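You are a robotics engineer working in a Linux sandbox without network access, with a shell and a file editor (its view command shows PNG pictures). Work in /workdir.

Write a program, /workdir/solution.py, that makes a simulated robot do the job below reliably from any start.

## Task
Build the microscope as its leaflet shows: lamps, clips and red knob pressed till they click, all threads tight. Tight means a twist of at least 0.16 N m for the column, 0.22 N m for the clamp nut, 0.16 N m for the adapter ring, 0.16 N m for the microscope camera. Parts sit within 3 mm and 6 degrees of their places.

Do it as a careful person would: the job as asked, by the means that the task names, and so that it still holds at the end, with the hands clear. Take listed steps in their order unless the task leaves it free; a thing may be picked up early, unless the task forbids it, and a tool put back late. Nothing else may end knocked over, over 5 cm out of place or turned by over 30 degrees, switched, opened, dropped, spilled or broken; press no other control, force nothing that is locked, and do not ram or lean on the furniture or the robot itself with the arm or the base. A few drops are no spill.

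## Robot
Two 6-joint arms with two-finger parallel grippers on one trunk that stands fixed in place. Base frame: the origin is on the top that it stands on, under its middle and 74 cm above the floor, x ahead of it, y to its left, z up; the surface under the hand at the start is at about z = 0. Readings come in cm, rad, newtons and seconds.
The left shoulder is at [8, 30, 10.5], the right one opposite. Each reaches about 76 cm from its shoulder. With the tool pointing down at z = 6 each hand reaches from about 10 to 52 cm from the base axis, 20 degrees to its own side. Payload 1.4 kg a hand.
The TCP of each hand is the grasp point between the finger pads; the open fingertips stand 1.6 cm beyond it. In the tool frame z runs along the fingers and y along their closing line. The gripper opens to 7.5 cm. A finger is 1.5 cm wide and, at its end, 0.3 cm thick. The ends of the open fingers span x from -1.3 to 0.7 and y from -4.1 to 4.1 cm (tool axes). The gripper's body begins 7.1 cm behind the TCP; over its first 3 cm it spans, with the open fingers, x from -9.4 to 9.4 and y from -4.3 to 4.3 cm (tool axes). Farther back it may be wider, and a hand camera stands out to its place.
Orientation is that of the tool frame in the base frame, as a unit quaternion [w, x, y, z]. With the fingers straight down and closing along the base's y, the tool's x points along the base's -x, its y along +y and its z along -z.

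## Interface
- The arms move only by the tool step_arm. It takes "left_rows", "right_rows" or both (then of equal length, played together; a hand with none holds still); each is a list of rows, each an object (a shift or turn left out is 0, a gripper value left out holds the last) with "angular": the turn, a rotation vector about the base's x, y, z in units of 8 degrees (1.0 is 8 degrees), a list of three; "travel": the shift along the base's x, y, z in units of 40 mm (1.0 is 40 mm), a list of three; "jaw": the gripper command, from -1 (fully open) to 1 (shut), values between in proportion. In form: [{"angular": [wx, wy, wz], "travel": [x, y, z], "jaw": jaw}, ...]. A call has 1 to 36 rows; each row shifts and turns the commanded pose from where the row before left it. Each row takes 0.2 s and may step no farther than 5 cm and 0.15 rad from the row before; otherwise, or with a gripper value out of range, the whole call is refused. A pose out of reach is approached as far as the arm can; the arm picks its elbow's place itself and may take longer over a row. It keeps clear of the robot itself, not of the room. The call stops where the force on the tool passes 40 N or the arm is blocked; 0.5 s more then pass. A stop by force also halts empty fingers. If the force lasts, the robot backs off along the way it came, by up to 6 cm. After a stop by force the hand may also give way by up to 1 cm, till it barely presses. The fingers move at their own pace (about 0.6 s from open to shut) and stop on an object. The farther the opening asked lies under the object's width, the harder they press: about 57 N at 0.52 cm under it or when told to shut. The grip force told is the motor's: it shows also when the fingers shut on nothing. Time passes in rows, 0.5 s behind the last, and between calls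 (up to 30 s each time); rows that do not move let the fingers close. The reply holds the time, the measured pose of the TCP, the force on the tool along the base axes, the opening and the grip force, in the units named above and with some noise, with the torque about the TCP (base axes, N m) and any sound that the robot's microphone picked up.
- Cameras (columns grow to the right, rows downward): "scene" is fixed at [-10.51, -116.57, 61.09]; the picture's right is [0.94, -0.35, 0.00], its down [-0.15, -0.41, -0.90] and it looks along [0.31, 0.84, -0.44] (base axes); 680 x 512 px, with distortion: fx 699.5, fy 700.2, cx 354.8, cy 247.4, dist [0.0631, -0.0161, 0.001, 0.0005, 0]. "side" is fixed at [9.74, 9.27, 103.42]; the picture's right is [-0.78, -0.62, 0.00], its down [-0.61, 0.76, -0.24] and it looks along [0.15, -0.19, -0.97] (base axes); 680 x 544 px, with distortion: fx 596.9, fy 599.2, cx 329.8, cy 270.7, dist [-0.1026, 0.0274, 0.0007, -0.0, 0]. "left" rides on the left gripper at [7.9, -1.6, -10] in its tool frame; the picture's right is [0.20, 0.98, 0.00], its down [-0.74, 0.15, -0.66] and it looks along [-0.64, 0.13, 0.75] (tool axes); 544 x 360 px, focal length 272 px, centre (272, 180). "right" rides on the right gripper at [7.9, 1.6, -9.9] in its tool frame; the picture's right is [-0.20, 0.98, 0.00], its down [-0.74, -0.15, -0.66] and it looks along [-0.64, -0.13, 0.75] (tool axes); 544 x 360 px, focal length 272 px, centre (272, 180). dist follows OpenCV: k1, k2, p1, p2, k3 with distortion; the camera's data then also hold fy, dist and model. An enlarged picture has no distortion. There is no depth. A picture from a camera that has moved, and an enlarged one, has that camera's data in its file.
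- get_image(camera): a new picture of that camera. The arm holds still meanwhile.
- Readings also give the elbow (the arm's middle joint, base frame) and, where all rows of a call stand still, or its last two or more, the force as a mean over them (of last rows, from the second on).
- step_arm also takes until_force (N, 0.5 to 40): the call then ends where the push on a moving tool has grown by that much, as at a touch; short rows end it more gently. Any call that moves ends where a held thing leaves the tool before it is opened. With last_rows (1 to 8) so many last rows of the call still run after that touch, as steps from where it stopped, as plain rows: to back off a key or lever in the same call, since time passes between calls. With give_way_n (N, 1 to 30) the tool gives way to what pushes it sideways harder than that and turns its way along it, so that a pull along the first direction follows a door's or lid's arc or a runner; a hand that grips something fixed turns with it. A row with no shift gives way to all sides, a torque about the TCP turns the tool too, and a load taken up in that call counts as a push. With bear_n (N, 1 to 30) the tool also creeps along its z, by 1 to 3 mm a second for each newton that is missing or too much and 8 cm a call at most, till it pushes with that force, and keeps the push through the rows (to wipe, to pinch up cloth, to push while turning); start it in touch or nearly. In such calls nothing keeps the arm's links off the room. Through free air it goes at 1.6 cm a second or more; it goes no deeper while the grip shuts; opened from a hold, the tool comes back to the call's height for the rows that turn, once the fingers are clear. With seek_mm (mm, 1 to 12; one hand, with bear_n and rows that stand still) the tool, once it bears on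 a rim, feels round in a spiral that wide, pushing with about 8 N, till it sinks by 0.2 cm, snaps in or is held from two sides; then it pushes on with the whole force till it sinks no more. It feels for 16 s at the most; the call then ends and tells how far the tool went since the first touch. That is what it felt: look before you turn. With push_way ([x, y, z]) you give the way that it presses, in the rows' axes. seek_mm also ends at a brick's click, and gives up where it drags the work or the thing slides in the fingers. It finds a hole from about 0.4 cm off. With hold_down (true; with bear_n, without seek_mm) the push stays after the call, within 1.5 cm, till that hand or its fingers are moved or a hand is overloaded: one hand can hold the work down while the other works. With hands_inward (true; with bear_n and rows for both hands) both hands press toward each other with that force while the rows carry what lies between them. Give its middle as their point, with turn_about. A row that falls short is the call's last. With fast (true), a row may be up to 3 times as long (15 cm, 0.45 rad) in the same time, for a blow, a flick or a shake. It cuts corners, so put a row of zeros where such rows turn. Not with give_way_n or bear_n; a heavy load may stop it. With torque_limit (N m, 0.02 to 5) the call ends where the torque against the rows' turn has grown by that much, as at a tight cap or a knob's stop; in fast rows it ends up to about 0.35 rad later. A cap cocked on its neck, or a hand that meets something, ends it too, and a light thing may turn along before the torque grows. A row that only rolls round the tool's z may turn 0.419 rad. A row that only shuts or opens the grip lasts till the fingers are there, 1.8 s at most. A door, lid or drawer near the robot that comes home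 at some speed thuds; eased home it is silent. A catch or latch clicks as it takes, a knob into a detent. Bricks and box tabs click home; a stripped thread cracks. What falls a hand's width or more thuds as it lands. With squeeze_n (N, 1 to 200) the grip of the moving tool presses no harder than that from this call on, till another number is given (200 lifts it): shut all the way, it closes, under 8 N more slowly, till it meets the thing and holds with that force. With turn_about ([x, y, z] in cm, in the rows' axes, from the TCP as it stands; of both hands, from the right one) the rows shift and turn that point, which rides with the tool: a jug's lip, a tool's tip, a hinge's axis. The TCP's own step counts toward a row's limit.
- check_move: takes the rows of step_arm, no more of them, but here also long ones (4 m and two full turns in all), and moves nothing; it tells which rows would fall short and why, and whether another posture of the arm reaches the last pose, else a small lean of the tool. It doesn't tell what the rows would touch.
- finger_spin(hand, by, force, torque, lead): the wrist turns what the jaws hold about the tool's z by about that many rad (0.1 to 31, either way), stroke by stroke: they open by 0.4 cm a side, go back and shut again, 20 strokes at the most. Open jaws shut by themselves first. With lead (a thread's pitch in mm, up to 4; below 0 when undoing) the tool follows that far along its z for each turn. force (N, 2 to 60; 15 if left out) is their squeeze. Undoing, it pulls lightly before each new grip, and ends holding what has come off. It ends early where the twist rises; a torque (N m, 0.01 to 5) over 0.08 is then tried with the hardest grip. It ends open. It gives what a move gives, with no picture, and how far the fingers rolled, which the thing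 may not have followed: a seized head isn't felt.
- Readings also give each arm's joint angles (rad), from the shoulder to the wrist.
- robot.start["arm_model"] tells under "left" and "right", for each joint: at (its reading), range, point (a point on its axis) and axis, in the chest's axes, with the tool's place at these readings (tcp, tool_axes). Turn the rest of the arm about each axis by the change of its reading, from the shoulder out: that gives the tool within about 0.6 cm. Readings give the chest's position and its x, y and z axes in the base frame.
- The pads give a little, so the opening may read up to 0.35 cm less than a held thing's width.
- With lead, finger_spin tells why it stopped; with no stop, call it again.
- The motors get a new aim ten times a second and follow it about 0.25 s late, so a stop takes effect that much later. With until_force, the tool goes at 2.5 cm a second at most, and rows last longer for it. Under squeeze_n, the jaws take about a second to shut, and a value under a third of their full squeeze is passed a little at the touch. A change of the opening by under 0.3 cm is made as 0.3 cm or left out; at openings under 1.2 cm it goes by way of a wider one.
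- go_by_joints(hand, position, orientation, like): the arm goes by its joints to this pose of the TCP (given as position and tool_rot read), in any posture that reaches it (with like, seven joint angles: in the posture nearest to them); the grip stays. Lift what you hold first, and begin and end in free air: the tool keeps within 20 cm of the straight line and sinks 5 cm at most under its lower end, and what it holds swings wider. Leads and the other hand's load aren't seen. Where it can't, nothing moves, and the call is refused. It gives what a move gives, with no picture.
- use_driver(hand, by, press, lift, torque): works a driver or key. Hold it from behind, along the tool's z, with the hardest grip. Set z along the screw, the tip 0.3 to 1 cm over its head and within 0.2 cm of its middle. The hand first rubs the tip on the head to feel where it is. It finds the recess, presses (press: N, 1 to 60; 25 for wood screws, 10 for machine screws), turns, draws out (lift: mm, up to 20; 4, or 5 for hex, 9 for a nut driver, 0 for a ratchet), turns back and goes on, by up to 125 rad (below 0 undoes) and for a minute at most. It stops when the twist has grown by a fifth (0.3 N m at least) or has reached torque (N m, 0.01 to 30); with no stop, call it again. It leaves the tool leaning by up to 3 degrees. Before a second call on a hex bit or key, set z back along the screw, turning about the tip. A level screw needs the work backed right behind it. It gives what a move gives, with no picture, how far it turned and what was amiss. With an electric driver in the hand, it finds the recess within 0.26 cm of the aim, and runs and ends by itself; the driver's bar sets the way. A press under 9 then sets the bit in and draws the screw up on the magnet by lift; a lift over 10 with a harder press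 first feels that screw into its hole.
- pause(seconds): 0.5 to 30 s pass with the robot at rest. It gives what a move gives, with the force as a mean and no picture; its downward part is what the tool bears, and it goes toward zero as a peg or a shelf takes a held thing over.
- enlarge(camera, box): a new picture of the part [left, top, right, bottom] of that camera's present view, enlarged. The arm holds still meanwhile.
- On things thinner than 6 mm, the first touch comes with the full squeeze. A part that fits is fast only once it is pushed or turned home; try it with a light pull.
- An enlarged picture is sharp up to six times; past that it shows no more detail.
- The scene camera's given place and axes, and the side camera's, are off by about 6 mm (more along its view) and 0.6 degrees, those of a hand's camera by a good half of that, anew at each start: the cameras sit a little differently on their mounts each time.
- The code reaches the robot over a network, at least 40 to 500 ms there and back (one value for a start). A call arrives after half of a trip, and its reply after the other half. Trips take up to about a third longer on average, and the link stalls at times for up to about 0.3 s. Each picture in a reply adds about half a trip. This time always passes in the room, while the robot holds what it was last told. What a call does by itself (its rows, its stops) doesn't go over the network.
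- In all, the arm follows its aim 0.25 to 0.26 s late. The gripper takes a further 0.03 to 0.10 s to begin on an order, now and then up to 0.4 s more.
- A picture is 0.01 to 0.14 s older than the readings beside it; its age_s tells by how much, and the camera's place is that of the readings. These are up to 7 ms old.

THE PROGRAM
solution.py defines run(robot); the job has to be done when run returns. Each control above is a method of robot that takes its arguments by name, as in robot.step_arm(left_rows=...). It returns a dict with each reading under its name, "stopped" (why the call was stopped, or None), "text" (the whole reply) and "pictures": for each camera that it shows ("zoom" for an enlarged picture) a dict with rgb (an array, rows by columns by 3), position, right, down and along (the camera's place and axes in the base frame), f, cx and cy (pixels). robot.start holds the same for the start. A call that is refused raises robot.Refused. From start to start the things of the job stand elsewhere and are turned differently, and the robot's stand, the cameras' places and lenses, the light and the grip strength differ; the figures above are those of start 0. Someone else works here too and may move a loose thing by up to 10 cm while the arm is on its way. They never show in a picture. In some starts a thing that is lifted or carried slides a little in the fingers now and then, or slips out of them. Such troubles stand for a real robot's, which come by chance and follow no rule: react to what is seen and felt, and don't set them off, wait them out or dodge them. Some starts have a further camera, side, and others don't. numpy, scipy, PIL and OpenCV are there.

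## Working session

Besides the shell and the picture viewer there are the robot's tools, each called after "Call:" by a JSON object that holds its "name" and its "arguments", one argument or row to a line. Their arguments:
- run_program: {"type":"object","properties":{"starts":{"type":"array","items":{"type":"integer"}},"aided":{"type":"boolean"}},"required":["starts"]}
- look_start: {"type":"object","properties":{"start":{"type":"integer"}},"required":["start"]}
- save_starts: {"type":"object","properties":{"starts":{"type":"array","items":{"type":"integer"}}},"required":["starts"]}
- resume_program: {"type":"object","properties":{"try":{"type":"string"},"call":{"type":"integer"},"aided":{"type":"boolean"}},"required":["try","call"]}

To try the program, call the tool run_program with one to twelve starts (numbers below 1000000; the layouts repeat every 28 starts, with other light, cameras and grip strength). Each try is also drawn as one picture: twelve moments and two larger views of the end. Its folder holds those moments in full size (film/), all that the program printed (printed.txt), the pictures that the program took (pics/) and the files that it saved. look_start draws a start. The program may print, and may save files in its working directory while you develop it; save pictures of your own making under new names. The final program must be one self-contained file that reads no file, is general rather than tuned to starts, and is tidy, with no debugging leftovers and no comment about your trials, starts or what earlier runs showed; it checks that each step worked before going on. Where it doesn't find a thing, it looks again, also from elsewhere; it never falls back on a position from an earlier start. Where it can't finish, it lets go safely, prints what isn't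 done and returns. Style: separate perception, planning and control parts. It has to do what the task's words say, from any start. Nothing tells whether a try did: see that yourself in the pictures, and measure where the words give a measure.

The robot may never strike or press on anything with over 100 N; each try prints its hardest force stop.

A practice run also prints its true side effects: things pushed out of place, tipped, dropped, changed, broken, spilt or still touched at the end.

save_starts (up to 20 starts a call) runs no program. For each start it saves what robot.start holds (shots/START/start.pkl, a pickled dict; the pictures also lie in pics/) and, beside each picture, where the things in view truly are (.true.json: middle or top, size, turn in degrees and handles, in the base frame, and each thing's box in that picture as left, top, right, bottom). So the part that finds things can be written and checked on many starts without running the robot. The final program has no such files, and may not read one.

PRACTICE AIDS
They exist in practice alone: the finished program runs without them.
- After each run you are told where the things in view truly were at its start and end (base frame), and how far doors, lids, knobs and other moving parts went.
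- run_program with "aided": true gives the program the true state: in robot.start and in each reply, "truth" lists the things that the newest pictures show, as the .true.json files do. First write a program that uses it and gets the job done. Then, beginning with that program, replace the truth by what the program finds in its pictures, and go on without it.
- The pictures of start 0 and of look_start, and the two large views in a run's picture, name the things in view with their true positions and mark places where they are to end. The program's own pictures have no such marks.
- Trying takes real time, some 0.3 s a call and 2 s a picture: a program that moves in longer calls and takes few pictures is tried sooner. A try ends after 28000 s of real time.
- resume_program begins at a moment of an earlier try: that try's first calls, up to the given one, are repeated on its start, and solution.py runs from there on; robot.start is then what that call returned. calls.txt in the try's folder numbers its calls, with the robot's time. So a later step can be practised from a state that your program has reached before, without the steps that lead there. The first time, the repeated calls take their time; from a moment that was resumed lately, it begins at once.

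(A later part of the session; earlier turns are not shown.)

```bash
cd /workdir; cat src/f_find.py src/g_plan.py
```

```text
from e_belief import *

# =====================================================================================
# Perception, part 3: searching a picture for a thing whose place is not known.
# =====================================================================================

PICTURE, FOCAL = np.array([544, 360]), 272.4
KIT_AREA, TABLE_AREA = ((9.0, 53.0), (-58.0, 37.0)), ((-4.0, 60.0), (-62.0, 45.0))


class Paint:
    """Spots on a shape and round it, with the colour that the shape has there."""

    def __init__(self, view, shape, place, around=(), most=14):
        eye, middle = view.camera[:3, 3], apply(place, shape.middle)
        corners = view.project(apply(place, shape.skin(1.0)))
        low, high = corners.min(0), corners.max(0)
        step = np.sqrt(np.prod(high - low)) / 36
        grid = np.stack(np.meshgrid(*[np.arange(a - 6 * step, b + 6 * step, step) for a, b in zip(low, high)]), -1)
        rays = view.rays(grid.reshape(-1, 2))
        length, which, colour = cast([(shape, place), *around], eye, rays)
        tone = np.log(colour + 25).astype(np.float32)
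        picture, own, near = tone.reshape(*grid.shape[:2], 3), (which == 0).reshape(grid.shape[:2]), np.ones((3, 3), np.uint8)
        even = (cv2.dilate(picture, near) - cv2.erode(picture, near)).max(2) < 0.3
        inner = np.flatnonzero(cv2.erode(np.uint8(own), near) & even)
        apart = cv2.distanceTransform(np.uint8(~own), cv2.DIST_L2, 3).ravel()
        outer = np.flatnonzero((apart > 2.5) & (apart < 4.5) & (which < 0))
        hue = np.round((tone[inner, 0] - tone[inner, 2]) / 0.8) + 5 * (colour[inner].max(1) < 90)
        groups = sorted([inner[hue == h] for h in np.unique(hue)], key=len, reverse=True)
        groups = [g for g in groups if len(g) > 0.03 * len(inner)]
        random = np.random.default_rng(0)
        groups = [random.permutation(g)[:most if i == 0 else most // 3] for i, g in enumerate(groups)]
        groups.append(random.permutation(outer)[:most // 2])
        spots = np.concatenate(groups)
        depth = np.where(which[spots] == 0, length[spots], np.linalg.norm(middle - eye))
        self.points = apply(inv(place), eye + depth[:, None] * rays[spots])
        self.group = np.repeat(np.arange(len(groups)), [len(g) for g in groups])
        self.tone, self.around = tone[spots], self.group == len(groups) - 1
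        self.tone[self.around] = np.median(tone[groups[0]], axis=0)

    def agreement(self, view, pixels, free):
        """How well, from 0 to 1, the picture has these colours at the pixels (..., spot, 2) that are free."""
        miss = view.sample(pixels) - self.tone
        light = miss.mean(-1)
        hue = ((miss - light[..., None]) ** 2).sum(-1) / (0.17 + 0.3 * self.tone.std(1)) ** 2
        like = np.exp(-0.5 * (hue + (np.maximum(np.abs(light + 0.05) - 0.3, 0) / 0.2) ** 2))
        shares = [((like * free)[..., self.group == g].sum(-1) + 0.25) / (free[..., self.group == g].sum(-1) + 0.5)
                  for g in range(self.group.max() + 1)]
        merit = shares[0] * (1 - 0.5 * shares[-1])
        for share in shares[1:-1] if self.around.any() else ():
            merit = merit * (0.5 + 0.5 * share)
        return merit


def free_map(view, things):
    """A coarse picture that is 1 where no thing is in the way."""
    grid = np.stack(np.meshgrid(*[np.arange(2, n, 4) for n in view.size]), -1)
    free = cast(things, view.camera[:3, 3], view.rays(grid.reshape(-1, 2)))[1] < 0
    return cv2.erode(np.uint8(free.reshape(grid.shape[:2])), np.ones((2, 2)))


def is_free(view, free, pixels):
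    cells = np.clip((pixels + 0.5) * free.shape[::-1] / view.size, 0, np.subtract(free.shape[::-1], 1)).astype(int)
    return view.inside(pixels, 1) & (free[cells[..., 1], cells[..., 0]] > 0)


def scan(view, shape, rests, area, free, most=3):
    """The likeliest places of a shape in a view; rests are the poses that it may have over a point of the table."""
    eye = view.camera[:3, 3]
    size = np.ptp(apply(rests[0], shape.skin(1.0)), axis=0)
    step = max(0.05 * size[:2].max(), 0.18)
    spots = np.stack(np.meshgrid(*[np.arange(*span, step) for span in area], [0.0]), -1).reshape(-1, 3)
    lifted = spots + EZ * apply(rests[0], shape.middle)[2]
    spots = spots[is_free(view, free, view.project(lifted)) & (unit(eye - lifted)[:, 2] > 0.35)]
    if not len(spots):
        return []
    rests = [shifted(rest, -apply(rest, shape.middle) * (1, 1, 0)) for rest in rests]
    small = view.reduced(int(np.clip(0.9 * step / view.pixel_size(np.median(spots, axis=0)), 1, 6)))
    tiles = np.unique(np.round(unit(eye - spots)[:, :2] / np.clip(2.6 / size[2], 0.3, 3)), axis=0, return_inverse=True)[1].ravel()
    hopes = []
    for tile in range(tiles.max() + 1):
        some = spots[tiles == tile]
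        for index, rest in enumerate(rests):
            if index % 6 == 0:
                paint = Paint(view, shape, shifted(rests[min(index + 3, len(rests) - 1)], some.mean(0)))
            pixels = small.project(apply(rest, paint.points) + some[:, None])
            shown = is_free(small, free, pixels)
            merit = paint.agreement(small, pixels, shown) * np.minimum(shown.mean(1) / 0.7, 1) ** 2
            hopes += [(merit[i], index, some[i]) for i in np.argsort(-merit)[:600] if merit[i] > 0.15]
    bunches = {}
    for merit, index, spot in sorted(hopes, key=lambda hope: -hope[0])[:4000]:
        bunches.setdefault((index // 6, *np.round(spot[:2] / 7)), []).append((merit, shifted(rests[index], spot)))
    peaks = []
    for bunch in [bunch[:200] for bunch in bunches.values()][:14]:
        outline = Outline(small, shape, bunch[0][1], most=80)
        if len(outline.points) >= 12:
            pixels = small.project(np.array([apply(place, outline.points) for _, place in bunch]))
            merits = outline.response(pixels).mean(1) * np.sqrt([merit for merit, _ in bunch])
            peaks.append((merits.max(), bunch[merits.argmax()][1]))
    best = []
    for merit, place in sorted(peaks, key=lambda peak: -peak[0]):
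        if all(gap(place, other)[0] > 1.0 or gap(place, other)[1] > 0.4 for _, other in best):
            best.append((merit, place))
    return [place for merit, place in best[:most] if merit > 0.6 * best[0][0]]


def in_plane(place, shift, yaw, height=0.02, tilt=0.15):
    """Covariance of a thing that stands on something level."""
    turn = carry(pose(turn=place[:3, :3].T))
    return turn @ spread((shift, shift, height), (tilt, tilt, yaw)) @ turn.T


def likeness(fit, shape, around=()):
    """How much, from 0 to 1, a fit looks like the thing itself."""
    if fit.count < 20:
        return 0.0
    view, paint = fit.view, Paint(fit.view, shape, fit.place, [*around, *fit.view.hidden_by], 45)
    pixels = view.project(apply(fit.place, paint.points))
    skin = apply(fit.place, shape.skin(1.0))
    skin = skin[thinned(len(skin), 150)]
    shown = view.inside(view.project(skin)).mean() * share_seen(view.camera[:3, 3], skin, [*around, *view.hidden_by])
    return (fit.share * np.sqrt(paint.agreement(view, pixels, view.inside(pixels)))
            * min(1, shown / (0.6 if shape.reach > 10 else 0.8)))


class Eyes:
    """Takes pictures with the hands' cameras and keeps the belief in step with them."""

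    def __init__(self, robot, belief):
        self.robot, self.belief, self.hints, self.seen = robot, belief, {}, set()

    def view(self, picture, hand):
        belief = self.belief
        return View(picture, hand, belief.place(hand + " eye"), self.in_the_way(hand))

    def in_the_way(self, hand):
        """What a hand's camera sees of the robot."""
        belief = self.belief
        own_arm = link_things(hand, belief.errors[hand].true_joints())[:2]
        return [*belief.hand_things(hand), *own_arm, *belief.arm_things(OTHER[hand]), (MAST, np.eye(4))]

    def picture(self, hand):
        return self.view(self.robot.get_image(camera=hand)["pictures"][hand], hand)

    def close_up(self, hand, points, margin=1.0):
        """An enlarged picture round some points."""
        local = apply(inv(self.belief.place(hand + " eye")), points)
        pixels = PICTURE / 2 + FOCAL * local[:, :2] / np.maximum(local[:, 2:], 1)
        size = np.ptp(pixels, axis=0) + 2 * margin * FOCAL / max(local[:, 2].min(), 5)
        size = PICTURE * np.clip((size / PICTURE).max(), 1 / 5, 1)
        if size[0] > 0.8 * PICTURE[0]:
            return self.picture(hand)
        corner = np.clip((pixels.min(0) + pixels.max(0) - size) / 2, 0, PICTURE - size)
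        reply = self.robot.enlarge(camera=hand, box=[int(a) for a in (*corner, *(corner + size))])
        return self.view(reply["pictures"]["zoom"], hand)

    def fit(self, view, name, shape=None, **options):
        belief, eye = self.belief, view.hand + " eye"
        view.camera = belief.place(eye)
        view.hidden_by = self.in_the_way(view.hand)
        if name.endswith("fingers"):
            view.hidden_by = view.hidden_by[1:]
        return Fit(view, shape or shape_of(name), belief.place(name), belief.doubt(name, eye),
                   belief.things([name]), **options)

    def accept(self, name, fit):
        view = fit.view
        self.belief.fuse(name, view.hand + " eye", inv(view.camera) @ fit.place, fit.information, fit.pull)

    def measure(self, view, name, least=0.62):
        """Fit a known thing in a view and take the result in if it is sound."""
        fit = self.fit(view, name)
        fit.sound = fit.count >= 25 and fit.share >= least and fit.surprise < 5.5
        if fit.sound:
            self.accept(name, fit)
            self.seen.add(self.belief.root(name))
        return fit

    def measure_widely(self, view, name):
        """Fit a thing that may lie some way off the place where it is believed to be."""
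        more = spread(0.35, 3)
        self.belief.loosen(name, more)
        found = self.measure(view, name, 0.76).sound
        if not found:
            self.belief.loosen(name, -more)
        return found

    def measure_fingers(self, view):
        name, opening = view.hand + " fingers", self.belief.opening[view.hand]
        fit = self.fit(view, name, fingers_shape(round(opening, 2)), rim_only=True)
        if fit.share > 0.75 and fit.surprise < 5.5:
            self.accept(name, fit)

    def measure_all(self, view):
        """Fit the known things that a view shows fairly large, the surest first."""
        belief = self.belief
        shown = [name for name in belief.names()
                 if view.inside(view.project(apply(belief.place(name), shape_of(name).middle)), -20)
                 and shape_of(name).reach > 12 * view.pixel_size(belief.place(name)[:3, 3])]
        return {name: self.measure(view, name, 0.7) for name in sorted(shown, key=lambda n: -shape_of(n).reach)}

    def search(self, view, name, poses, area, sure):
        """Look for a thing all over an area of the table in a view; an unsure sighting is kept as a hint."""
        belief, eye = self.belief, view.hand + " eye"
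        shape, others, trials = belief.with_fittings(name), belief.things(), []
        view.camera = belief.place(eye)
        free = free_map(view, view.hidden_by + others)
        for place in [place for rests in poses for place in scan(view, shape, rests, area, free)]:
            if not any(other.distance(at, apply(place, shape.skin(1.0)), 0) < -0.35 for other, at in others):
                belief.put(name, place, in_plane(place, 0.1 * shape.reach + 0.2, 4))
                fit = Fit(view, shape, place, belief.doubt(name, eye), others)
                trials.append((likeness(fit, shape, others), fit, place))
                belief.forget(name)
        merit, fit, place = max(trials, key=lambda trial: trial[0], default=(0, None, None))
        if merit > max(0.3, self.hints.get(name, (0,))[0]):
            self.hints[name] = merit, apply(fit.place, shape.middle)
        if merit < sure:
            return False
        place = turned(place, EZ * rotvec(fit.place @ inv(place))[2], place[:3, 3])
        place[:2, 3] = fit.place[:2, 3]
        belief.put(name, place, in_plane(place, 5, 8))
        self.accept(name, fit)
        self.hints.pop(name, None)
        return True
from f_find import *

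# =====================================================================================
# Planning, part 1: clearance, paths and viewpoints.  Joints and poses are the true ones.
# =====================================================================================

JOINT_LEVER = np.array([42.0, 42.0, 34.0, 22.0, 18.0, 10.0])
JOINT_MARGIN = 0.05


class Trouble(Exception):
    """A step that did not come off."""


class NoWay(Trouble):
    """A move that can't be planned."""


@lru_cache(1)
def keep_out():
    """Points that fence off the robot's mast, the leaflets at the back and the bench to the left."""
    up, along = np.mgrid[0:30:0.9, -34:60:0.9].reshape(2, -1)
    leaflets = np.c_[np.where(along < 34, 51.0, 47.0) + 0.6 * up, along, up][(along < 15) | (along > 34)]
    others = Shape(box((13, 60), (37, 62), (0, 3.5), BLACK), box((50.5, 60), (14, 37), (0, 5), BLACK), *MAST.solids)
    return np.vstack([leaflets, others.skin(0.9)])


class Body:
    """Balls that stand for a hand and what it holds, bunched for a quick first test."""

    def __init__(self, points, radii):
        self.points, self.radii = points, np.broadcast_to(radii, len(points))
        self.bunch = np.unique(np.floor(points / 4), axis=0, return_inverse=True)[1].ravel()
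        members = [self.bunch == i for i in range(self.bunch.max() + 1)]
        self.middles = np.array([points[m].mean(0) for m in members])
        self.reaches = np.array([(np.linalg.norm(points[m] - middle, axis=1) + self.radii[m]).max()
                                 for m, middle in zip(members, self.middles)])

    def holding(self, shape, place):
        skin = apply(place, shape.skin(0.5))
        return Body(np.vstack([self.points, skin]), np.r_[self.radii, np.full(len(skin), 0.05)])


@lru_cache(64)
def hand_body(hand, opening):
    fingers = fingers_shape(opening)
    tips, roots = fingers.skin(0.4), fingers.skin(0.9)
    groups = [(tips[tips[:, 2] > -1.0], 0.03), (roots[roots[:, 2] <= -1.0], 0.15),
              (palm_shape(opening).skin(1.3), 0.3), (camera_shape(hand).skin(1.0), 0.2)]
    return Body(np.vstack([p for p, _ in groups]), np.concatenate([np.full(len(p), r) for p, r in groups]))


def segment_distance(points, a, b):
    s = np.clip((points - a) @ (b - a) / ((b - a) @ (b - a)), 0, 1)
    return np.linalg.norm(points - a - s[:, None] * (b - a), axis=1)


class Room:
    """All that one arm has to keep clear of."""

    def __init__(self, belief, hand, leave_out=(), extra=(), other_arm=True, swept=(), apart=1.5, floor=0.0):
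        self.belief, self.hand, self.floor = belief, hand, floor
        things = belief.things([*leave_out, *belief.held(hand)])
        points = [keep_out(), *[apply(place, shape.skin(0.3 if shape.reach < 11 else 0.4)) for shape, place in things],
                  *[apply(place, shape.skin(0.9)) for shape, place in extra]]
        self.trees = [(cKDTree(np.vstack(points), balanced_tree=False, compact_nodes=False), 0.0)]
        if other_arm:
            points = [apply(place, shape.skin(1.3)) for shape, place in [*belief.arm_things(OTHER[hand]), *swept]]
            self.trees.append((cKDTree(np.vstack(points), balanced_tree=False, compact_nodes=False), apart))

    def body(self, opening=None):
        """The hand as it is now, with what it holds."""
        belief = self.belief
        body = hand_body(self.hand, round(belief.opening[self.hand] if opening is None else opening, 1))
        for name in belief.held(self.hand):
            body = body.holding(shape_of(name), inv(belief.place(self.hand)) @ belief.place(name))
        return body

    def reach(self, tool, margin=JOINT_MARGIN):
        """Joints for a tool pose, or None where the arm doesn't get there with some joint travel to spare."""
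        q = joints_for(self.hand, tool)
        if joint_room(q) < 0 or joint_room(self.belief.errors[self.hand].read_joints(q)) < margin:
            return None
        return q

    def clearance(self, q, body, limit=3.0):
        tool, joints = skeleton(self.hand, q)
        middles, points = apply(tool, body.middles), apply(tool, body.points)
        own = np.minimum(segment_distance(middles, joints[0], joints[1]) - 4.6,
                         segment_distance(middles, joints[1], joints[2]) - 3.8) - 0.6 * body.reaches
        links = np.vstack([np.linspace(joints[1], joints[2], 8)[2:], np.linspace(joints[2], joints[3], 9)[1:],
                           np.linspace(joints[4], joints[5], 3)])
        lens = apply(tool, camera_stalk(self.hand)[1:])
        least = min(limit, own.min(), segment_distance(lens, joints[2], joints[3])[0] - 4.6,
                    (points[:, 2] - body.radii).min() - self.floor, links[:, 2].min() - LINK_RADIUS)
        for tree, apart in self.trees:
            def distances(spots, radii):
                return tree.query(spots, distance_upper_bound=max(least + apart, 0) + np.max(radii))[0] - radii - apart

            near = (distances(middles, body.reaches) < least)[body.bunch]
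            least = min(least, distances(links, LINK_RADIUS).min())
            if near.any():
                least = min(least, distances(points[near], body.radii[near]).min())
        return least

    def hides(self, eye, spot):
        """Whether something stands between an eye and the surroundings of a spot."""
        return self.trees[0][0].query(np.linspace(eye, spot + 3 * unit(eye - spot), 12), distance_upper_bound=1)[0].min() < 0.9

    def sweep(self, a, b, body):
        """How far any point of the hand goes, about, between two postures."""
        corners = body.middles[thinned(len(body.middles), 12)]
        tracks = np.array([apply(chain(self.hand, q)[0], corners) for q in np.linspace(a, b, 3)])
        return np.linalg.norm(np.diff(tracks, axis=0), axis=2).sum(0).max() * 1.1 + 1e-3

    def path(self, start, goal, body, rounds=3):
        """Postures from start to goal between which the arm can go straight by its joints."""
        for wanted, count in ((2.2, 120), (1.6, 250), (1.0, 500))[:rounds]:
            route = Route(self, body, start, goal, wanted).search(count)
            if route:
                return route
        raise NoWay(f"no free path for the {self.hand} arm")


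class Route:
    """A search from both ends for a way that keeps a wanted clearance, less only where the ends force it to."""

    def __init__(self, room, body, start, goal, wanted):
        self.room, self.body, self.start, self.goal, self.wanted = room, body, start, goal, wanted
        self.ends = [(q, room.clearance(q, body) - 0.15) for q in (start, goal)]
        self.random = np.random.default_rng(0)

    def spare(self, q):
        need = min(self.wanted, *[clear + 0.08 * effort(q, end) for end, clear in self.ends])
        return self.room.clearance(q, self.body, self.wanted + 2.5) - need

    def advance(self, a, b):
        """b if the arm gets there from a, or else a posture on the way there."""
        length, s, safe = self.room.sweep(a, b, self.body), 0.0, 0.0
        while s < 1:
            spare = self.spare(a + s * (b - a))
            if spare < 0:
                return a + 0.7 * safe * (b - a)
            s, safe = s + (spare + 0.25 * self.wanted) / length, s
        return b

    def waypoints(self, count):
        """Postures to route through: the ends raised or drawn back, and random ones round the direct way."""
        tools = [chain(self.room.hand, q)[0] for q in (self.start, self.goal)]
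        found = [self.room.reach(shifted(tool, far * (-tool[:3, 2] if back else EZ)))
                 for far in (2.5, 6) for back in (False, True) for tool in tools]
        for _ in range(count):
            s, wide = np.clip(self.random.uniform(-0.3, 1.3), 0, 1), self.random.uniform(0.1, 1.3)
            aside = wide * self.random.normal((0, -0.25, -0.1, -0.1, 0, 0), (0.2, 0.3, 0.3, 0.3, 0.25, 0.3))
            found.append(np.clip(self.start + s * (self.goal - self.start) + aside, JOINT_LOW + 0.12, JOINT_HIGH - 0.12))
        return (q for q in found if q is not None and knuckle_out(self.room.hand, q) > 7 and self.spare(q) > 0.2)

    def search(self, count):
        if self.advance(self.start, self.goal) is self.goal:
            return [self.start, self.goal]
        trees = [[self.start]], [[self.goal]]
        for target in self.waypoints(count):
            branches = []
            for tree in trees:
                branch = min(tree, key=lambda way: effort(way[-1], target))
                branches.append(branch + [self.advance(branch[-1], target)])
                if effort(*branches[-1][-2:]) > 1:
                    tree.append(branches[-1])
            if all(branch[-1] is target for branch in branches):
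                return self.shortened(branches[0] + branches[1][-2::-1])
        return None

    def shortened(self, way):
        for _ in range(12):
            i = 0
            while i < len(way) - 2:
                j = next(j for j in range(len(way) - 1, i, -1) if j == i + 1 or self.advance(way[i], way[j]) is way[j])
                way, i = way[:i + 1] + way[j:], i + 1
            if len(way) > 2:
                k = self.random.integers(1, len(way) - 1)
                nearer = way[k] + 0.3 * (way[k - 1] + self.random.uniform() * (way[k + 1] - way[k - 1]) - way[k])
                if self.advance(way[k - 1], nearer) is nearer and self.advance(nearer, way[k + 1]) is way[k + 1]:
                    way = way[:k] + [nearer] + way[k + 1:]
        return way


def knuckle_out(hand, q):
    _, joints, axes = chain(hand, q)
    return (joints[4] - joints[0]) @ np.cross(axes[1], EZ)


def effort(a, b):
    return np.linalg.norm((a - b) * JOINT_LEVER)


def viewpoints(room, points, distance, dislike, things=()):
    """Unlike postures from which a hand's camera sees some points, the best first.

    dislike rates the directions from the points to the eye."""
    belief, hand, target = room.belief, room.hand, np.mean(points, axis=0)
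    now, mount, body = belief.errors[hand].true_joints(), belief.local[hand + " eye"], room.body()
    options = []
    for heading in np.arange(0, 360, 15) * DEG:
        for lean in np.arange(-50, 71, 10) * DEG:
            turn = tool_turn(heading, lean)
            for column in (0, -0.55, 0.55):
                ray = unit((column, -0.3, 1))
                way = -turn @ mount[:3, :3] @ ray
                rating = dislike(way)
                for far in (0.85, 1, 1.2, 1.5, 1.9) if rating < 9 else ():
                    q = joints_for(hand, pose(target - turn @ apply(mount, ray * far * distance), turn))
                    if joint_room(q) > 0.12:
                        options.append((rating + 2 * abs(far - 1) + abs(column) + effort(q, now) / 60, q))
    ready, given = [], []
    for cost, q in sorted(options, key=lambda option: option[0]) + [(np.inf, None)]:
        while ready and ready[0][0] <= cost:
            best = ready.pop(0)[1]
            if all(effort(best, old) > 22 for old in given):
                given.append(best)
                yield best
        if q is not None and knuckle_out(hand, q) > 8 and room.clearance(q, body) > 2.0:
            hidden = 1 - share_seen(apply(chain(hand, q)[0], mount[:3, 3]), np.array(points), things)
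            ready = sorted(ready + [(cost + 4 * hidden, q)], key=lambda option: option[0])
```

```bash
cd /workdir; cat src/h_grasp.py
```

```text
from g_plan import *

# =====================================================================================
# Planning, part 2: where each part belongs, and how to hold it on its way there.
# =====================================================================================

PAD = np.array([(x, 0, z) for x in np.arange(-2.5, 0.6, 0.1) for z in np.arange(-0.8, 1.45, 0.1)
                if x > -0.57 - 0.86 * (1.44 - z)])
LEANS = np.arange(-84, 91, 7) * DEG


class Grip:
    """Two opposite faces of a part: their distance, the heights they span, and the fingertips' height.

    Flat faces are met with the hand heading along them; round ones (along is None) from any side.
    A spare grip serves to move the part about or to steady it, but not to put it home.  All is told in a frame that
    is the part's own one turned by some angle about x."""

    leans, slack = LEANS, 1.3

    def __init__(self, width, span, tip, at=(0, 0), along=None, leeway=0, cost=0.0, spare=False, tipped=0):
        self.width, self.span, self.tip, self.at, self.cost, self.spare = width, span, tip, at, cost, spare
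        self.frame = pose(turn=rot(EX * tipped * DEG))
        self.middle = apply(self.frame, (*at, tip + 0.5))
        self.opening, self.ajar = min(width + self.slack, OPEN), min(width + 0.9, OPEN)
        self.round_about = self.opening if along is None else OPEN
        self.headings = DEG * (np.arange(0, 360, 12) if along is None else
                               np.add.outer((along, along + 180), np.arange(-leeway, leeway + 1, 12)).ravel())

    def tool(self, heading, lean):
        """The tool's pose in the part's frame."""
        turn = tool_turn(heading, lean)
        pad = PAD @ turn.T
        height = pad[:, 2] - pad[:, 2].min() + self.tip
        middle = pad[(height >= self.span[0]) & (height <= self.span[1])].mean(0)
        return self.frame @ pose((*(self.at - middle[:2]), self.tip - pad[:, 2].min()), turn)


class Pinch(Grip):
    """A spare grip on a narrow flange, from the side and with the fingers' straight edges."""

    leans, slack = np.array([83, 88]) * DEG, 2.4

    def tool(self, heading, lean):
        turn = tool_turn(heading, lean)
        return pose(EZ * self.tip - turn @ (0.58, 0, 0.4), turn)


class Thread:
    """The twist (N m) that makes it tight, a squeeze (N) that slips well above that, and what turns along with it."""

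    def __init__(self, tight, squeeze, drags=None):
        self.tight, self.squeeze, self.drags = tight, squeeze, drags


class Part:
    """joint tells how the part is joined to its host, and seat is its pose on that.

    Heights over the seat: depth is where it first meets the host, and rest where it stops before it is pressed or
    screwed; from slide it may go the rest of the way by itself.  The first lead of its way down is a loose fit.
    lift is how far it has to rise out of its holder, and play how far its yaw may be off (None: any yaw will do).
    sag is how it tilts (degrees about x and y) as long as it isn't clamped."""

    def __init__(self, joint, host, seat, depth, grips, rest=0.0, slide=0.0, lead=0.0, lift=0.0, play=None, weight=0.0,
                 sag=(0, 0), thread=None):
        self.thread = thread
        self.joint, self.host, self.seat, self.depth, self.grips = joint, host, upright(*seat), depth, grips
        self.rest, self.slide, self.lead, self.lift, self.weight = rest, slide, lead, lift, weight
        self.any_yaw, self.play = play is None, np.inf if play is None else play * DEG
        self.sag = pose(EZ * 2.6 * np.hypot(*sag) * DEG, rot(np.r_[sag, 0] * DEG))


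def on_stud(z, grips, joint="loose", **options):
    return Part(joint, "base", (*COLUMN_AT, z), 22.56 - z, grips, **options)


def on_shaft(z, grips, **options):
    return on_stud(z, grips, lead=1.7, **options)


def far_ring(width, height, tip):
    return Grip(width, (0, height), tip, (0, -ARM_LENGTH), cost=0.5, spare=True)


PARTS = {
    "knob": Part("click", "base", (*KNOB_AT, 2.28), 1.04, [Grip(2.22, (0, 1.55), 0.4)], rest=0.24),
    "plate": Part("loose", "base", (*STAGE_AT, 2.0), 0.5, [Grip(5.98, (0, 0.56), -0.1), Grip(5.98, (0, 0.56), 0.25, cost=2)],
                  slide=0.5, lift=0.3),
    **{f"clip {i + 1}": Part("click", "base", (*at, 2.87), 0.7, [Grip(1.14, (0.2, 1.15), 0.42, along=90, leeway=48)],
                             rest=0.1, lift=0.7, play=3) for i, at in enumerate(CLIPS_AT)},
    **{f"lamp {i + 1}": Part("click", "base", (*at, 3.19), 1.0, [Grip(1.5, (0, 2.3), 0.95)], rest=0.2, lift=1.0, play=3)
       for i, at in enumerate(LAMPS_AT)},
    "column": Part("thread", "base", (*COLUMN_AT, 2.58), 1.47,
                   [Grip(2.0, (5, 18), z, cost=0.01 * z) for z in (7, 10, 13, 15.5)], rest=0.6, lift=2.0, weight=3.5,
                   thread=Thread(0.16, 50)),
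    "collar": on_shaft(7.57, [Grip(3.56, (0, 1.18), 0.25)], slide=11),
    "lamp bracket": on_shaft(8.77, [Grip(3.4, (0, 1.96), 0.25), far_ring(6.6, 0.95, 0.25)], slide=10, play=0.8,
                             sag=(1.3, 0)),
    "spacer": on_shaft(10.77, [Grip(3.0, (0, 4.47), z) for z in (1.2, 2.6)], slide=8),
    "ring light": Part("loose", "lamp bracket", (0, -ARM_LENGTH, 0.28), 0.67, [Grip(5.6, (0, 2.19), 0.95)]),
    "focus arm": on_shaft(15.27, [Grip(3.6, (0, 3.96), z) for z in (0.8, 2.0)] + [far_ring(5.2, 2.96, 0.8)],
                          slide=3, play=0.8, weight=2.0, sag=(1.2, 0)),
    "screen bracket": on_shaft(19.27, [Grip(3.4, (0, 1.56), 0.25)]
                               + [Grip(2.3, (0, 1.76), 0.25, (x, 0), 0, spare=True) for x in (7, 9.5, 12)]
                               + [Grip(1.76, (-1.15, 1.15), -1.1, (x, 0.88), 0, spare=True, tipped=90) for x in (11, 13.5)],
                               play=0.8, sag=(0, 6.5)),
    "washer": on_stud(20.87, [Grip(3.0, (0, 0.28), -0.3)], slide=0.9, lift=0.5, sag=(0, 6.5)),
    "nut": on_stud(21.17, [Grip(3.6, (0.8, 2.1), 0.5)], "thread", rest=0.75, thread=Thread(0.22, 40, "screen bracket")),
    "lens": Part("loose", "focus arm", (0, -ARM_LENGTH, -3.01), 5.97,
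                 [Grip(3.42, (6.5, 8.89), 6.75), Pinch(4.4, (5.97, 6.48), 6.2, spare=True)], weight=2.0),
    "adapter": Part("thread", "lens", (0, 0, 8.89), 0.57, [Grip(3.6, (0, 1.78), 0.25)], rest=0.25, thread=Thread(0.16, 20)),
    "camera": Part("thread", "adapter", (0, 0, 1.78), 0.57,
                   [Grip(4.8, (1.05, 3.95), z, along=a) for a in (0, 90) for z in (1.2, 2.0, 2.8)], rest=0.25,
                   thread=Thread(0.16, 22, "lens")),
    "monitor": Part("loose", "screen bracket", (9.47, 0, 0.66), 1.1,
                    [Grip(1.4, (0, 7.15), z, (x, 0), 0, cost=0.05 * abs(x))
                     for x in (-4.3, -2, 2, 4.3) for z in (2.5, 3.5, 4.5, 5.4)], lift=1.5, play=3, weight=1.5),
}


def seat_of(belief, name, z=0.0, yaw=0.0):
    return belief.place(PARTS[name].host) @ PARTS[name].seat @ upright(0, 0, z, yaw)


def least_clearance(room, tools, body, limit=1.0):
    """The least clearance over some tool poses; -1 if one is out of reach."""
    postures = [room.reach(tool) for tool in tools]
    if any(q is None for q in postures):
        return -1.0
    least = limit
    for q in postures:
        least = min(least, room.clearance(q, body, limit))
        if least < 0:
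            break
    return least


def way_out(room, tool, body, length=4.5):
    """The pose at the end of the freest straight way out from a tool pose, or None."""
    here, back = least_clearance(room, [tool], body), -tool[:3, 2]
    best, most = None, 0.0
    for far in (length, 0.6 * length, 1.6 * length):
        for way in (back, EZ, unit(back + EZ), unit(back * (1, 1, 0)), unit(back * (1, 1, 0.3))):
            tools = [shifted(tool, s * way) for s in np.linspace(0, far, 2 + int(far / 0.8))[1:]]
            end = least_clearance(room, tools[-1:], body, 1.6) if way.any() else -1
            if end > most + 0.1 and least_clearance(room, tools, body) > min(here - 0.08, 0.35):
                best, most = tools[-1], end
        if most > 1.2:
            break
    return best if most > 0.5 else None


class Putting:
    """How a held part is brought home: its yaw on the seat, how far it slides by itself, and a cost."""

    def __init__(self, room, name, grip, hold, yaw):
        part, self.yaw, self.cost = PARTS[name], yaw, np.inf
        self.tool = seat_of(room.belief, name, 0, yaw) @ hold
        shut, ajar = (hand_body(room.hand, round(min(grip.width + more, OPEN), 1)) for more in (0, 0.9))
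        clear = least_clearance(room, [shifted(self.tool, EZ * (part.depth + 1.0))], shut)
        heights = np.linspace(part.depth, 0, 2 + int(part.depth / 0.8)) if part.slide > 1 else (part.depth, part.slide)
        self.slide = np.inf
        for height in heights if clear > 0.15 else ():
            here = least_clearance(room, [shifted(self.tool, EZ * height)], ajar)
            if here < (0.5 if height > part.slide > 1 or self.slide <= part.slide else 0.03):
                break
            self.slide, clear = height, min(clear, here)
        if self.slide <= part.slide:
            room_left = min(joint_room(room.reach(shifted(self.tool, EZ * z))) for z in (self.slide, part.depth + 1.0))
            self.cost = (tight_cost(clear) + 0.15 * self.slide + 4 * max(0, 0.2 - room_left)
                         + press_cost(room, part, self.tool))


def tight_cost(clearance):
    return 0.25 / (clearance + 0.1)


def press_cost(room, part, tool):
    """A press is firmest where it leaves the soft wrist unloaded."""
    q = room.reach(tool) if part.joint == "click" else None
    return 0.0 if q is None else 8 * np.linalg.norm(weight_torques(room.hand, q)[3:])


def puttings(room, name, grip, hold):
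    """The ways to put a part home that is held so (the tool's pose in its frame), the best first."""
    yaws = [] if grip.spare else np.arange(0, 360, 12) * DEG if PARTS[name].any_yaw else [0.0]
    return sorted([p for p in (Putting(room, name, grip, hold, yaw) for yaw in yaws) if p.cost < np.inf],
                  key=lambda p: p.cost)


class Taking:
    """One way for a hand to hold a part."""

    def __init__(self, hand, grip, heading, lean):
        self.hand, self.grip, self.heading, self.lean = hand, grip, heading, lean
        self.hold, self.body = grip.tool(heading, lean), hand_body(hand, round(grip.opening, 1))

    def cost_at(self, room, place, lift):
        """The cost of taking the part at a place and lifting it; infinite where that can't be done."""
        low, high = room.reach(place @ self.hold), room.reach(shifted(place @ self.hold, EZ * lift))
        clear = -1 if low is None or high is None else room.clearance(low, self.body, 0.6)
        if clear < 0.1:
            return np.inf
        return (tight_cost(clear) + self.grip.cost + 0.5 * abs(self.lean - 20 * DEG) + 4 * max(0, 0.2 - joint_room(high))
                + 0.1 * np.abs(low[4:] - (np.pi / 2, 0)).sum() + 0.07 * max(0, -SIDE[self.hand] * place[1, 3] - 12))


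@lru_cache(4)
def all_takings(name):
    """The holds in which the open hand is clear of the part itself."""
    takings = [Taking(hand, grip, heading, lean)
               for hand in SIDE for grip in PARTS[name].grips for lean in grip.leans for heading in grip.headings]
    return [t for t in takings if shape_of(name).distance(inv(t.hold), t.body.points, 0.5) > 0.3]


def ranked(pairs):
    """The (cost, choice) pairs that are possible, the cheapest first."""
    return sorted([pair for pair in pairs if pair[0] < np.inf], key=lambda pair: pair[0])


class Planner:
    """Chooses how to get one part from where it is to its seat; shunned are (hand, tool pose) pairs that have failed."""

    def __init__(self, belief, name, shunned=()):
        self.belief, self.name, self.part, self.onward, self.shunned = belief, name, PARTS[name], {}, shunned
        self.rooms = {hand: Room(belief, hand, other_arm=False) for hand in SIDE}
        self.without = {hand: Room(belief, hand, [name], other_arm=False) for hand in SIDE}

    def onward_cost(self, taking):
        key = taking.hand, taking.grip, taking.lean, self.part.any_yaw or taking.heading
        if key not in self.onward:
            ways = puttings(self.without[taking.hand], self.name, taking.grip, taking.hold)
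            self.onward[key] = ways[0].cost if ways else np.inf
        return self.onward[key]

    def pickings(self, lift):
        place = self.belief.place(self.name)
        found = ranked((t.cost_at(self.rooms[t.hand], place, lift), t) for t in all_takings(self.name))
        return ranked((cost + self.drawback(t, place @ t.hold), t) for cost, t in found)

    def drawback(self, taking, tool):
        """The cost of taking a part unseen, or much as in an attempt that did not come off."""
        eye = apply(tool, CAMERA_MOUNT[taking.hand][:3, 3] - 2 * EZ)
        return (2.0 * self.without[taking.hand].hides(eye, tool[:3, 3])
                + sum(2.5 * max(0, 1 - gap(tool, old)[1] / 0.8) for hand, old in self.shunned if hand == taking.hand))

    def direct(self):
        """Holds that serve from where the part lies all the way to its seat."""
        return ranked((cost + self.onward_cost(t), t) for cost, t in self.pickings(self.part.lift + 1.5))

    def first_holds(self, spots):
        """The holds to start with, those that need no change of hold first."""
        yield from self.direct()[:25]
        for cost, way in self.detours(self.pickings(self.part.lift + 1.5), spots)[:25]:
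            yield cost, way.first

    def in_place(self):
        """Holds for setting right a part that is on its host already."""
        seat = seat_of(self.belief, self.name, 0, self.part.any_yaw * yaw_of(self.belief.local[self.name]))
        return ranked((cost + t.cost_at(self.without[t.hand], seat, 0) - 0.12 * np.hypot(*t.grip.at)
                       + press_cost(self.without[t.hand], self.part, seat @ t.hold), t) for cost, t in self.pickings(0))

    def finals(self, most, lowest=-np.inf):
        """Some good holds for putting the part home, in which no point of the hand is below a height on the part."""
        takings = [t for t in all_takings(self.name) if apply(t.hold, t.body.points)[:, 2].min() > lowest]
        return some_of(ranked((self.onward_cost(t), t) for t in takings), most)

    def best_at(self, choices, place, lift):
        return ranked((cost + t.cost_at(self.without[t.hand], place, lift), t) for cost, t in choices)

    def partners(self, first, finals):
        return [(cost, t) for cost, t in finals if t.hand != first.hand and hands_apart(first, t) > 2.4]

    def by_table(self, firsts, seconds, spots):
        """Ways to set the part aside with one of the first holds, so that it can be taken with one of the second."""
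        firsts, found = some_of(firsts, 40), []
        skin, tree = shape_of(self.name).skin(1.0), self.without["left"].trees[0][0]
        for spot in spots if seconds else ():
            for yaw in np.arange(0, 360, 30) * DEG:
                place = upright(*spot, 0, yaw)
                if tree.query(apply(place, skin), distance_upper_bound=4)[0].min() > 3:
                    down = self.best_at(firsts, place, 3)
                    up = self.best_at(seconds, place, 3) if down else []
                    found += [(down[0][0] + up[0][0] + 2 / len(up), Detour(down[0][1], place))] if up else []
            if len(found) > 25:
                break
        return found

    def resting_places(self, taking, spots):
        return ranked(self.by_table([(0.0, taking)], [(0.0, taking)], spots))

    def by_hand(self, firsts):
        """Ways to pass the part from one of the first holds to the other hand."""
        finals, found, random = self.finals(12), [], np.random.default_rng(0)
        partners = {first: self.partners(first, finals) for _, first in firsts}
        firsts = [(cost, first) for cost, first in firsts if partners[first]]
        for _ in range(2000 if firsts else 0):
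            place = upright(*random.uniform((16, -32, 6, 0), (42, 26, 18, 2 * np.pi)))
            place = place @ pose(turn=rot(EY * random.uniform(-0.6, 0.6)))
            for cost, first in self.best_at([firsts[i] for i in random.permutation(len(firsts))[:6]], place, 1)[:1]:
                for more, final in self.best_at(partners[first], place, 1)[:1]:
                    postures = {t.hand: joints_for(t.hand, place @ t.hold) for t in (first, final)}
                    bodies = {t.hand: t.body.holding(shape_of(self.name), inv(t.hold)) for t in (first, final)}
                    if min(arms_apart(self.belief, postures),
                           *[self.without[hand].clearance(postures[hand], bodies[hand]) for hand in SIDE]) > 2.0:
                        found.append((cost + more + 0.3 * tilt_of(place), Detour(first, place, final)))
            if len(found) > 25:
                break
        return found

    def detours(self, firsts, spots):
        """Ways to get from one of the first holds to a final one, if need be by table and then from hand to hand."""
        found = self.by_table(firsts, self.finals(90, 0.13), spots) + self.by_hand(firsts)
        if not found:
            finals = self.finals(6)
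            givers = [(0.0, t) for t in all_takings(self.name) if abs(t.lean - 0.2) < 0.5 and self.partners(t, finals)]
            found = self.by_table(firsts, [givers[i] for i in thinned(len(givers), 90)], spots)
        return ranked(found)


class Detour:
    """A change of hold: the first hold brings the part to a place, on the table or within the taker's reach."""

    def __init__(self, first, place, taker=None):
        self.first, self.place, self.taker = first, place, taker


def some_of(choices, most):
    """A sample of the better choices."""
    return [choices[i] for i in thinned(min(len(choices), 5 * most), most)]


def hands_apart(first, second):
    points = apply(inv(first.hold) @ second.hold, second.body.points)
    opening = round(first.grip.opening, 1)
    return min(shape.distance(np.eye(4), points, 5.0)
               for shape in (fingers_shape(opening), palm_shape(opening), camera_shape(first.hand)))


def arms_apart(belief, postures, openings=None):
    left, right = (belief.arm_things(hand, postures[hand], openings and openings[hand]) for hand in SIDE)
    points = np.vstack([apply(place, shape.skin(1.3)) for shape, place in left])
    return min(shape.distance(place, points, 5.0) for shape, place in right)


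class Turning:
    """The longest stroke that a hand can make round a seated part: its first heading and its length."""

    def __init__(self, room, name, grip, lean):
        self.belief, self.name, self.hand, self.grip, self.lean = room.belief, name, room.hand, grip, lean
        self.body, self.whole = hand_body(room.hand, round(grip.round_about, 1)), self
        self.first, angles = 0.0, np.arange(0, 360, 6) * DEG
        free = [room.reach(tool, 0.1) is not None and room.reach(shifted(tool, EZ), 0.07) is not None
                and least_clearance(room, [tool], self.body) > 0.5 for tool in map(self.tool, angles)]
        start, count = longest_run(free * 2)
        self.length = min(count - 1, 24) * 6 * DEG
        self.first = self.heading((start + (count - 1) / 2) * 6 * DEG - self.length / 2)

    @property
    def cost(self):
        return self.grip.cost + 0.5 * abs(self.lean - 30 * DEG) - self.length

    @property
    def is_useful(self):
        """A square part can be gripped afresh only a quarter turn back."""
        return self.length > (29 if is_round(self.name) else 95) * DEG

    def heading(self, angle):
        return self.first - angle

    def tool(self, angle, height=0.0):
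        """The tool's pose at an angle along the stroke."""
        return seat_of(self.belief, self.name, height) @ self.grip.tool(self.heading(angle), self.lean)

    def arc(self, start, end, height=0.0):
        return [self.tool(angle, height) for angle in np.linspace(start, end, 2 + int(abs(end - start) / (7.9 * DEG)))]

    def beside(self, helper, opening):
        """The longest part of the stroke that keeps clear of the other arm; a square part is kept hold of meanwhile."""
        angles, part, other = np.arange(0, self.length + 0.01, 12 * DEG), copy(self), OTHER[self.hand]
        own, margin = (self.grip.round_about, 2.4) if is_round(self.name) else (self.grip.width, 1.75)
        free = [arms_apart(self.belief, {self.hand: joints_for(self.hand, self.tool(angle)), other: helper},
                           {self.hand: own, other: opening}) > margin for angle in angles]
        if not all(free):
            start, count = longest_run(free)
            part.first, part.length = self.heading(angles[start]), (count - 1) * 12 * DEG
        return part


def longest_run(flags):
    """Where the longest run of true flags begins, and its length."""
    runs = [[*flags, False].index(False, i) - i for i in range(len(flags))]
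    return int(np.argmax(runs)), max(runs)


def turnings(belief, name):
    """The ways to turn a part on its thread, the best first."""
    found = []
    for hand in SIDE:
        room = Room(belief, hand, [name], other_arm=False)
        for grip in {grip.tip: grip for grip in PARTS[name].grips}.values():
            for lean in grip.leans[grip.leans > 0]:
                skin = hand_body(hand, round(grip.round_about, 1)).points
                if all(shape_of(name).distance(upright(0, 0, 0, yaw), apply(grip.tool(0, lean), skin), 1.0) > 0.3
                       for yaw in (0, np.pi / 4)):
                    found.append(Turning(room, name, grip, lean))
    return sorted([turning for turning in found if turning.is_useful], key=lambda turning: turning.cost)


def steadied_turnings(belief, name):
    """Ways to turn a part, each with a hold of the other hand on what would turn along."""
    held, found = PARTS[name].thread.drags, []
    holds, ways = Planner(belief, held).in_place(), turnings(belief, name)
    for hand in SIDE:
        best = sorted([way for way in ways if way.hand == hand], key=lambda way: -way.grip.tip)[:4]
        for cost, taking in some_of([(cost, t) for cost, t in holds if t.hand != hand and t.grip.spare], 50):
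            helper = joints_for(taking.hand, belief.place(held) @ taking.hold)
            parts = [way.beside(helper, taking.grip.ajar) for way in best]
            found += [(part.cost + 0.3 * cost, (part, taking)) for part in parts if part.length > 29 * DEG]
    return ranked(found)
```

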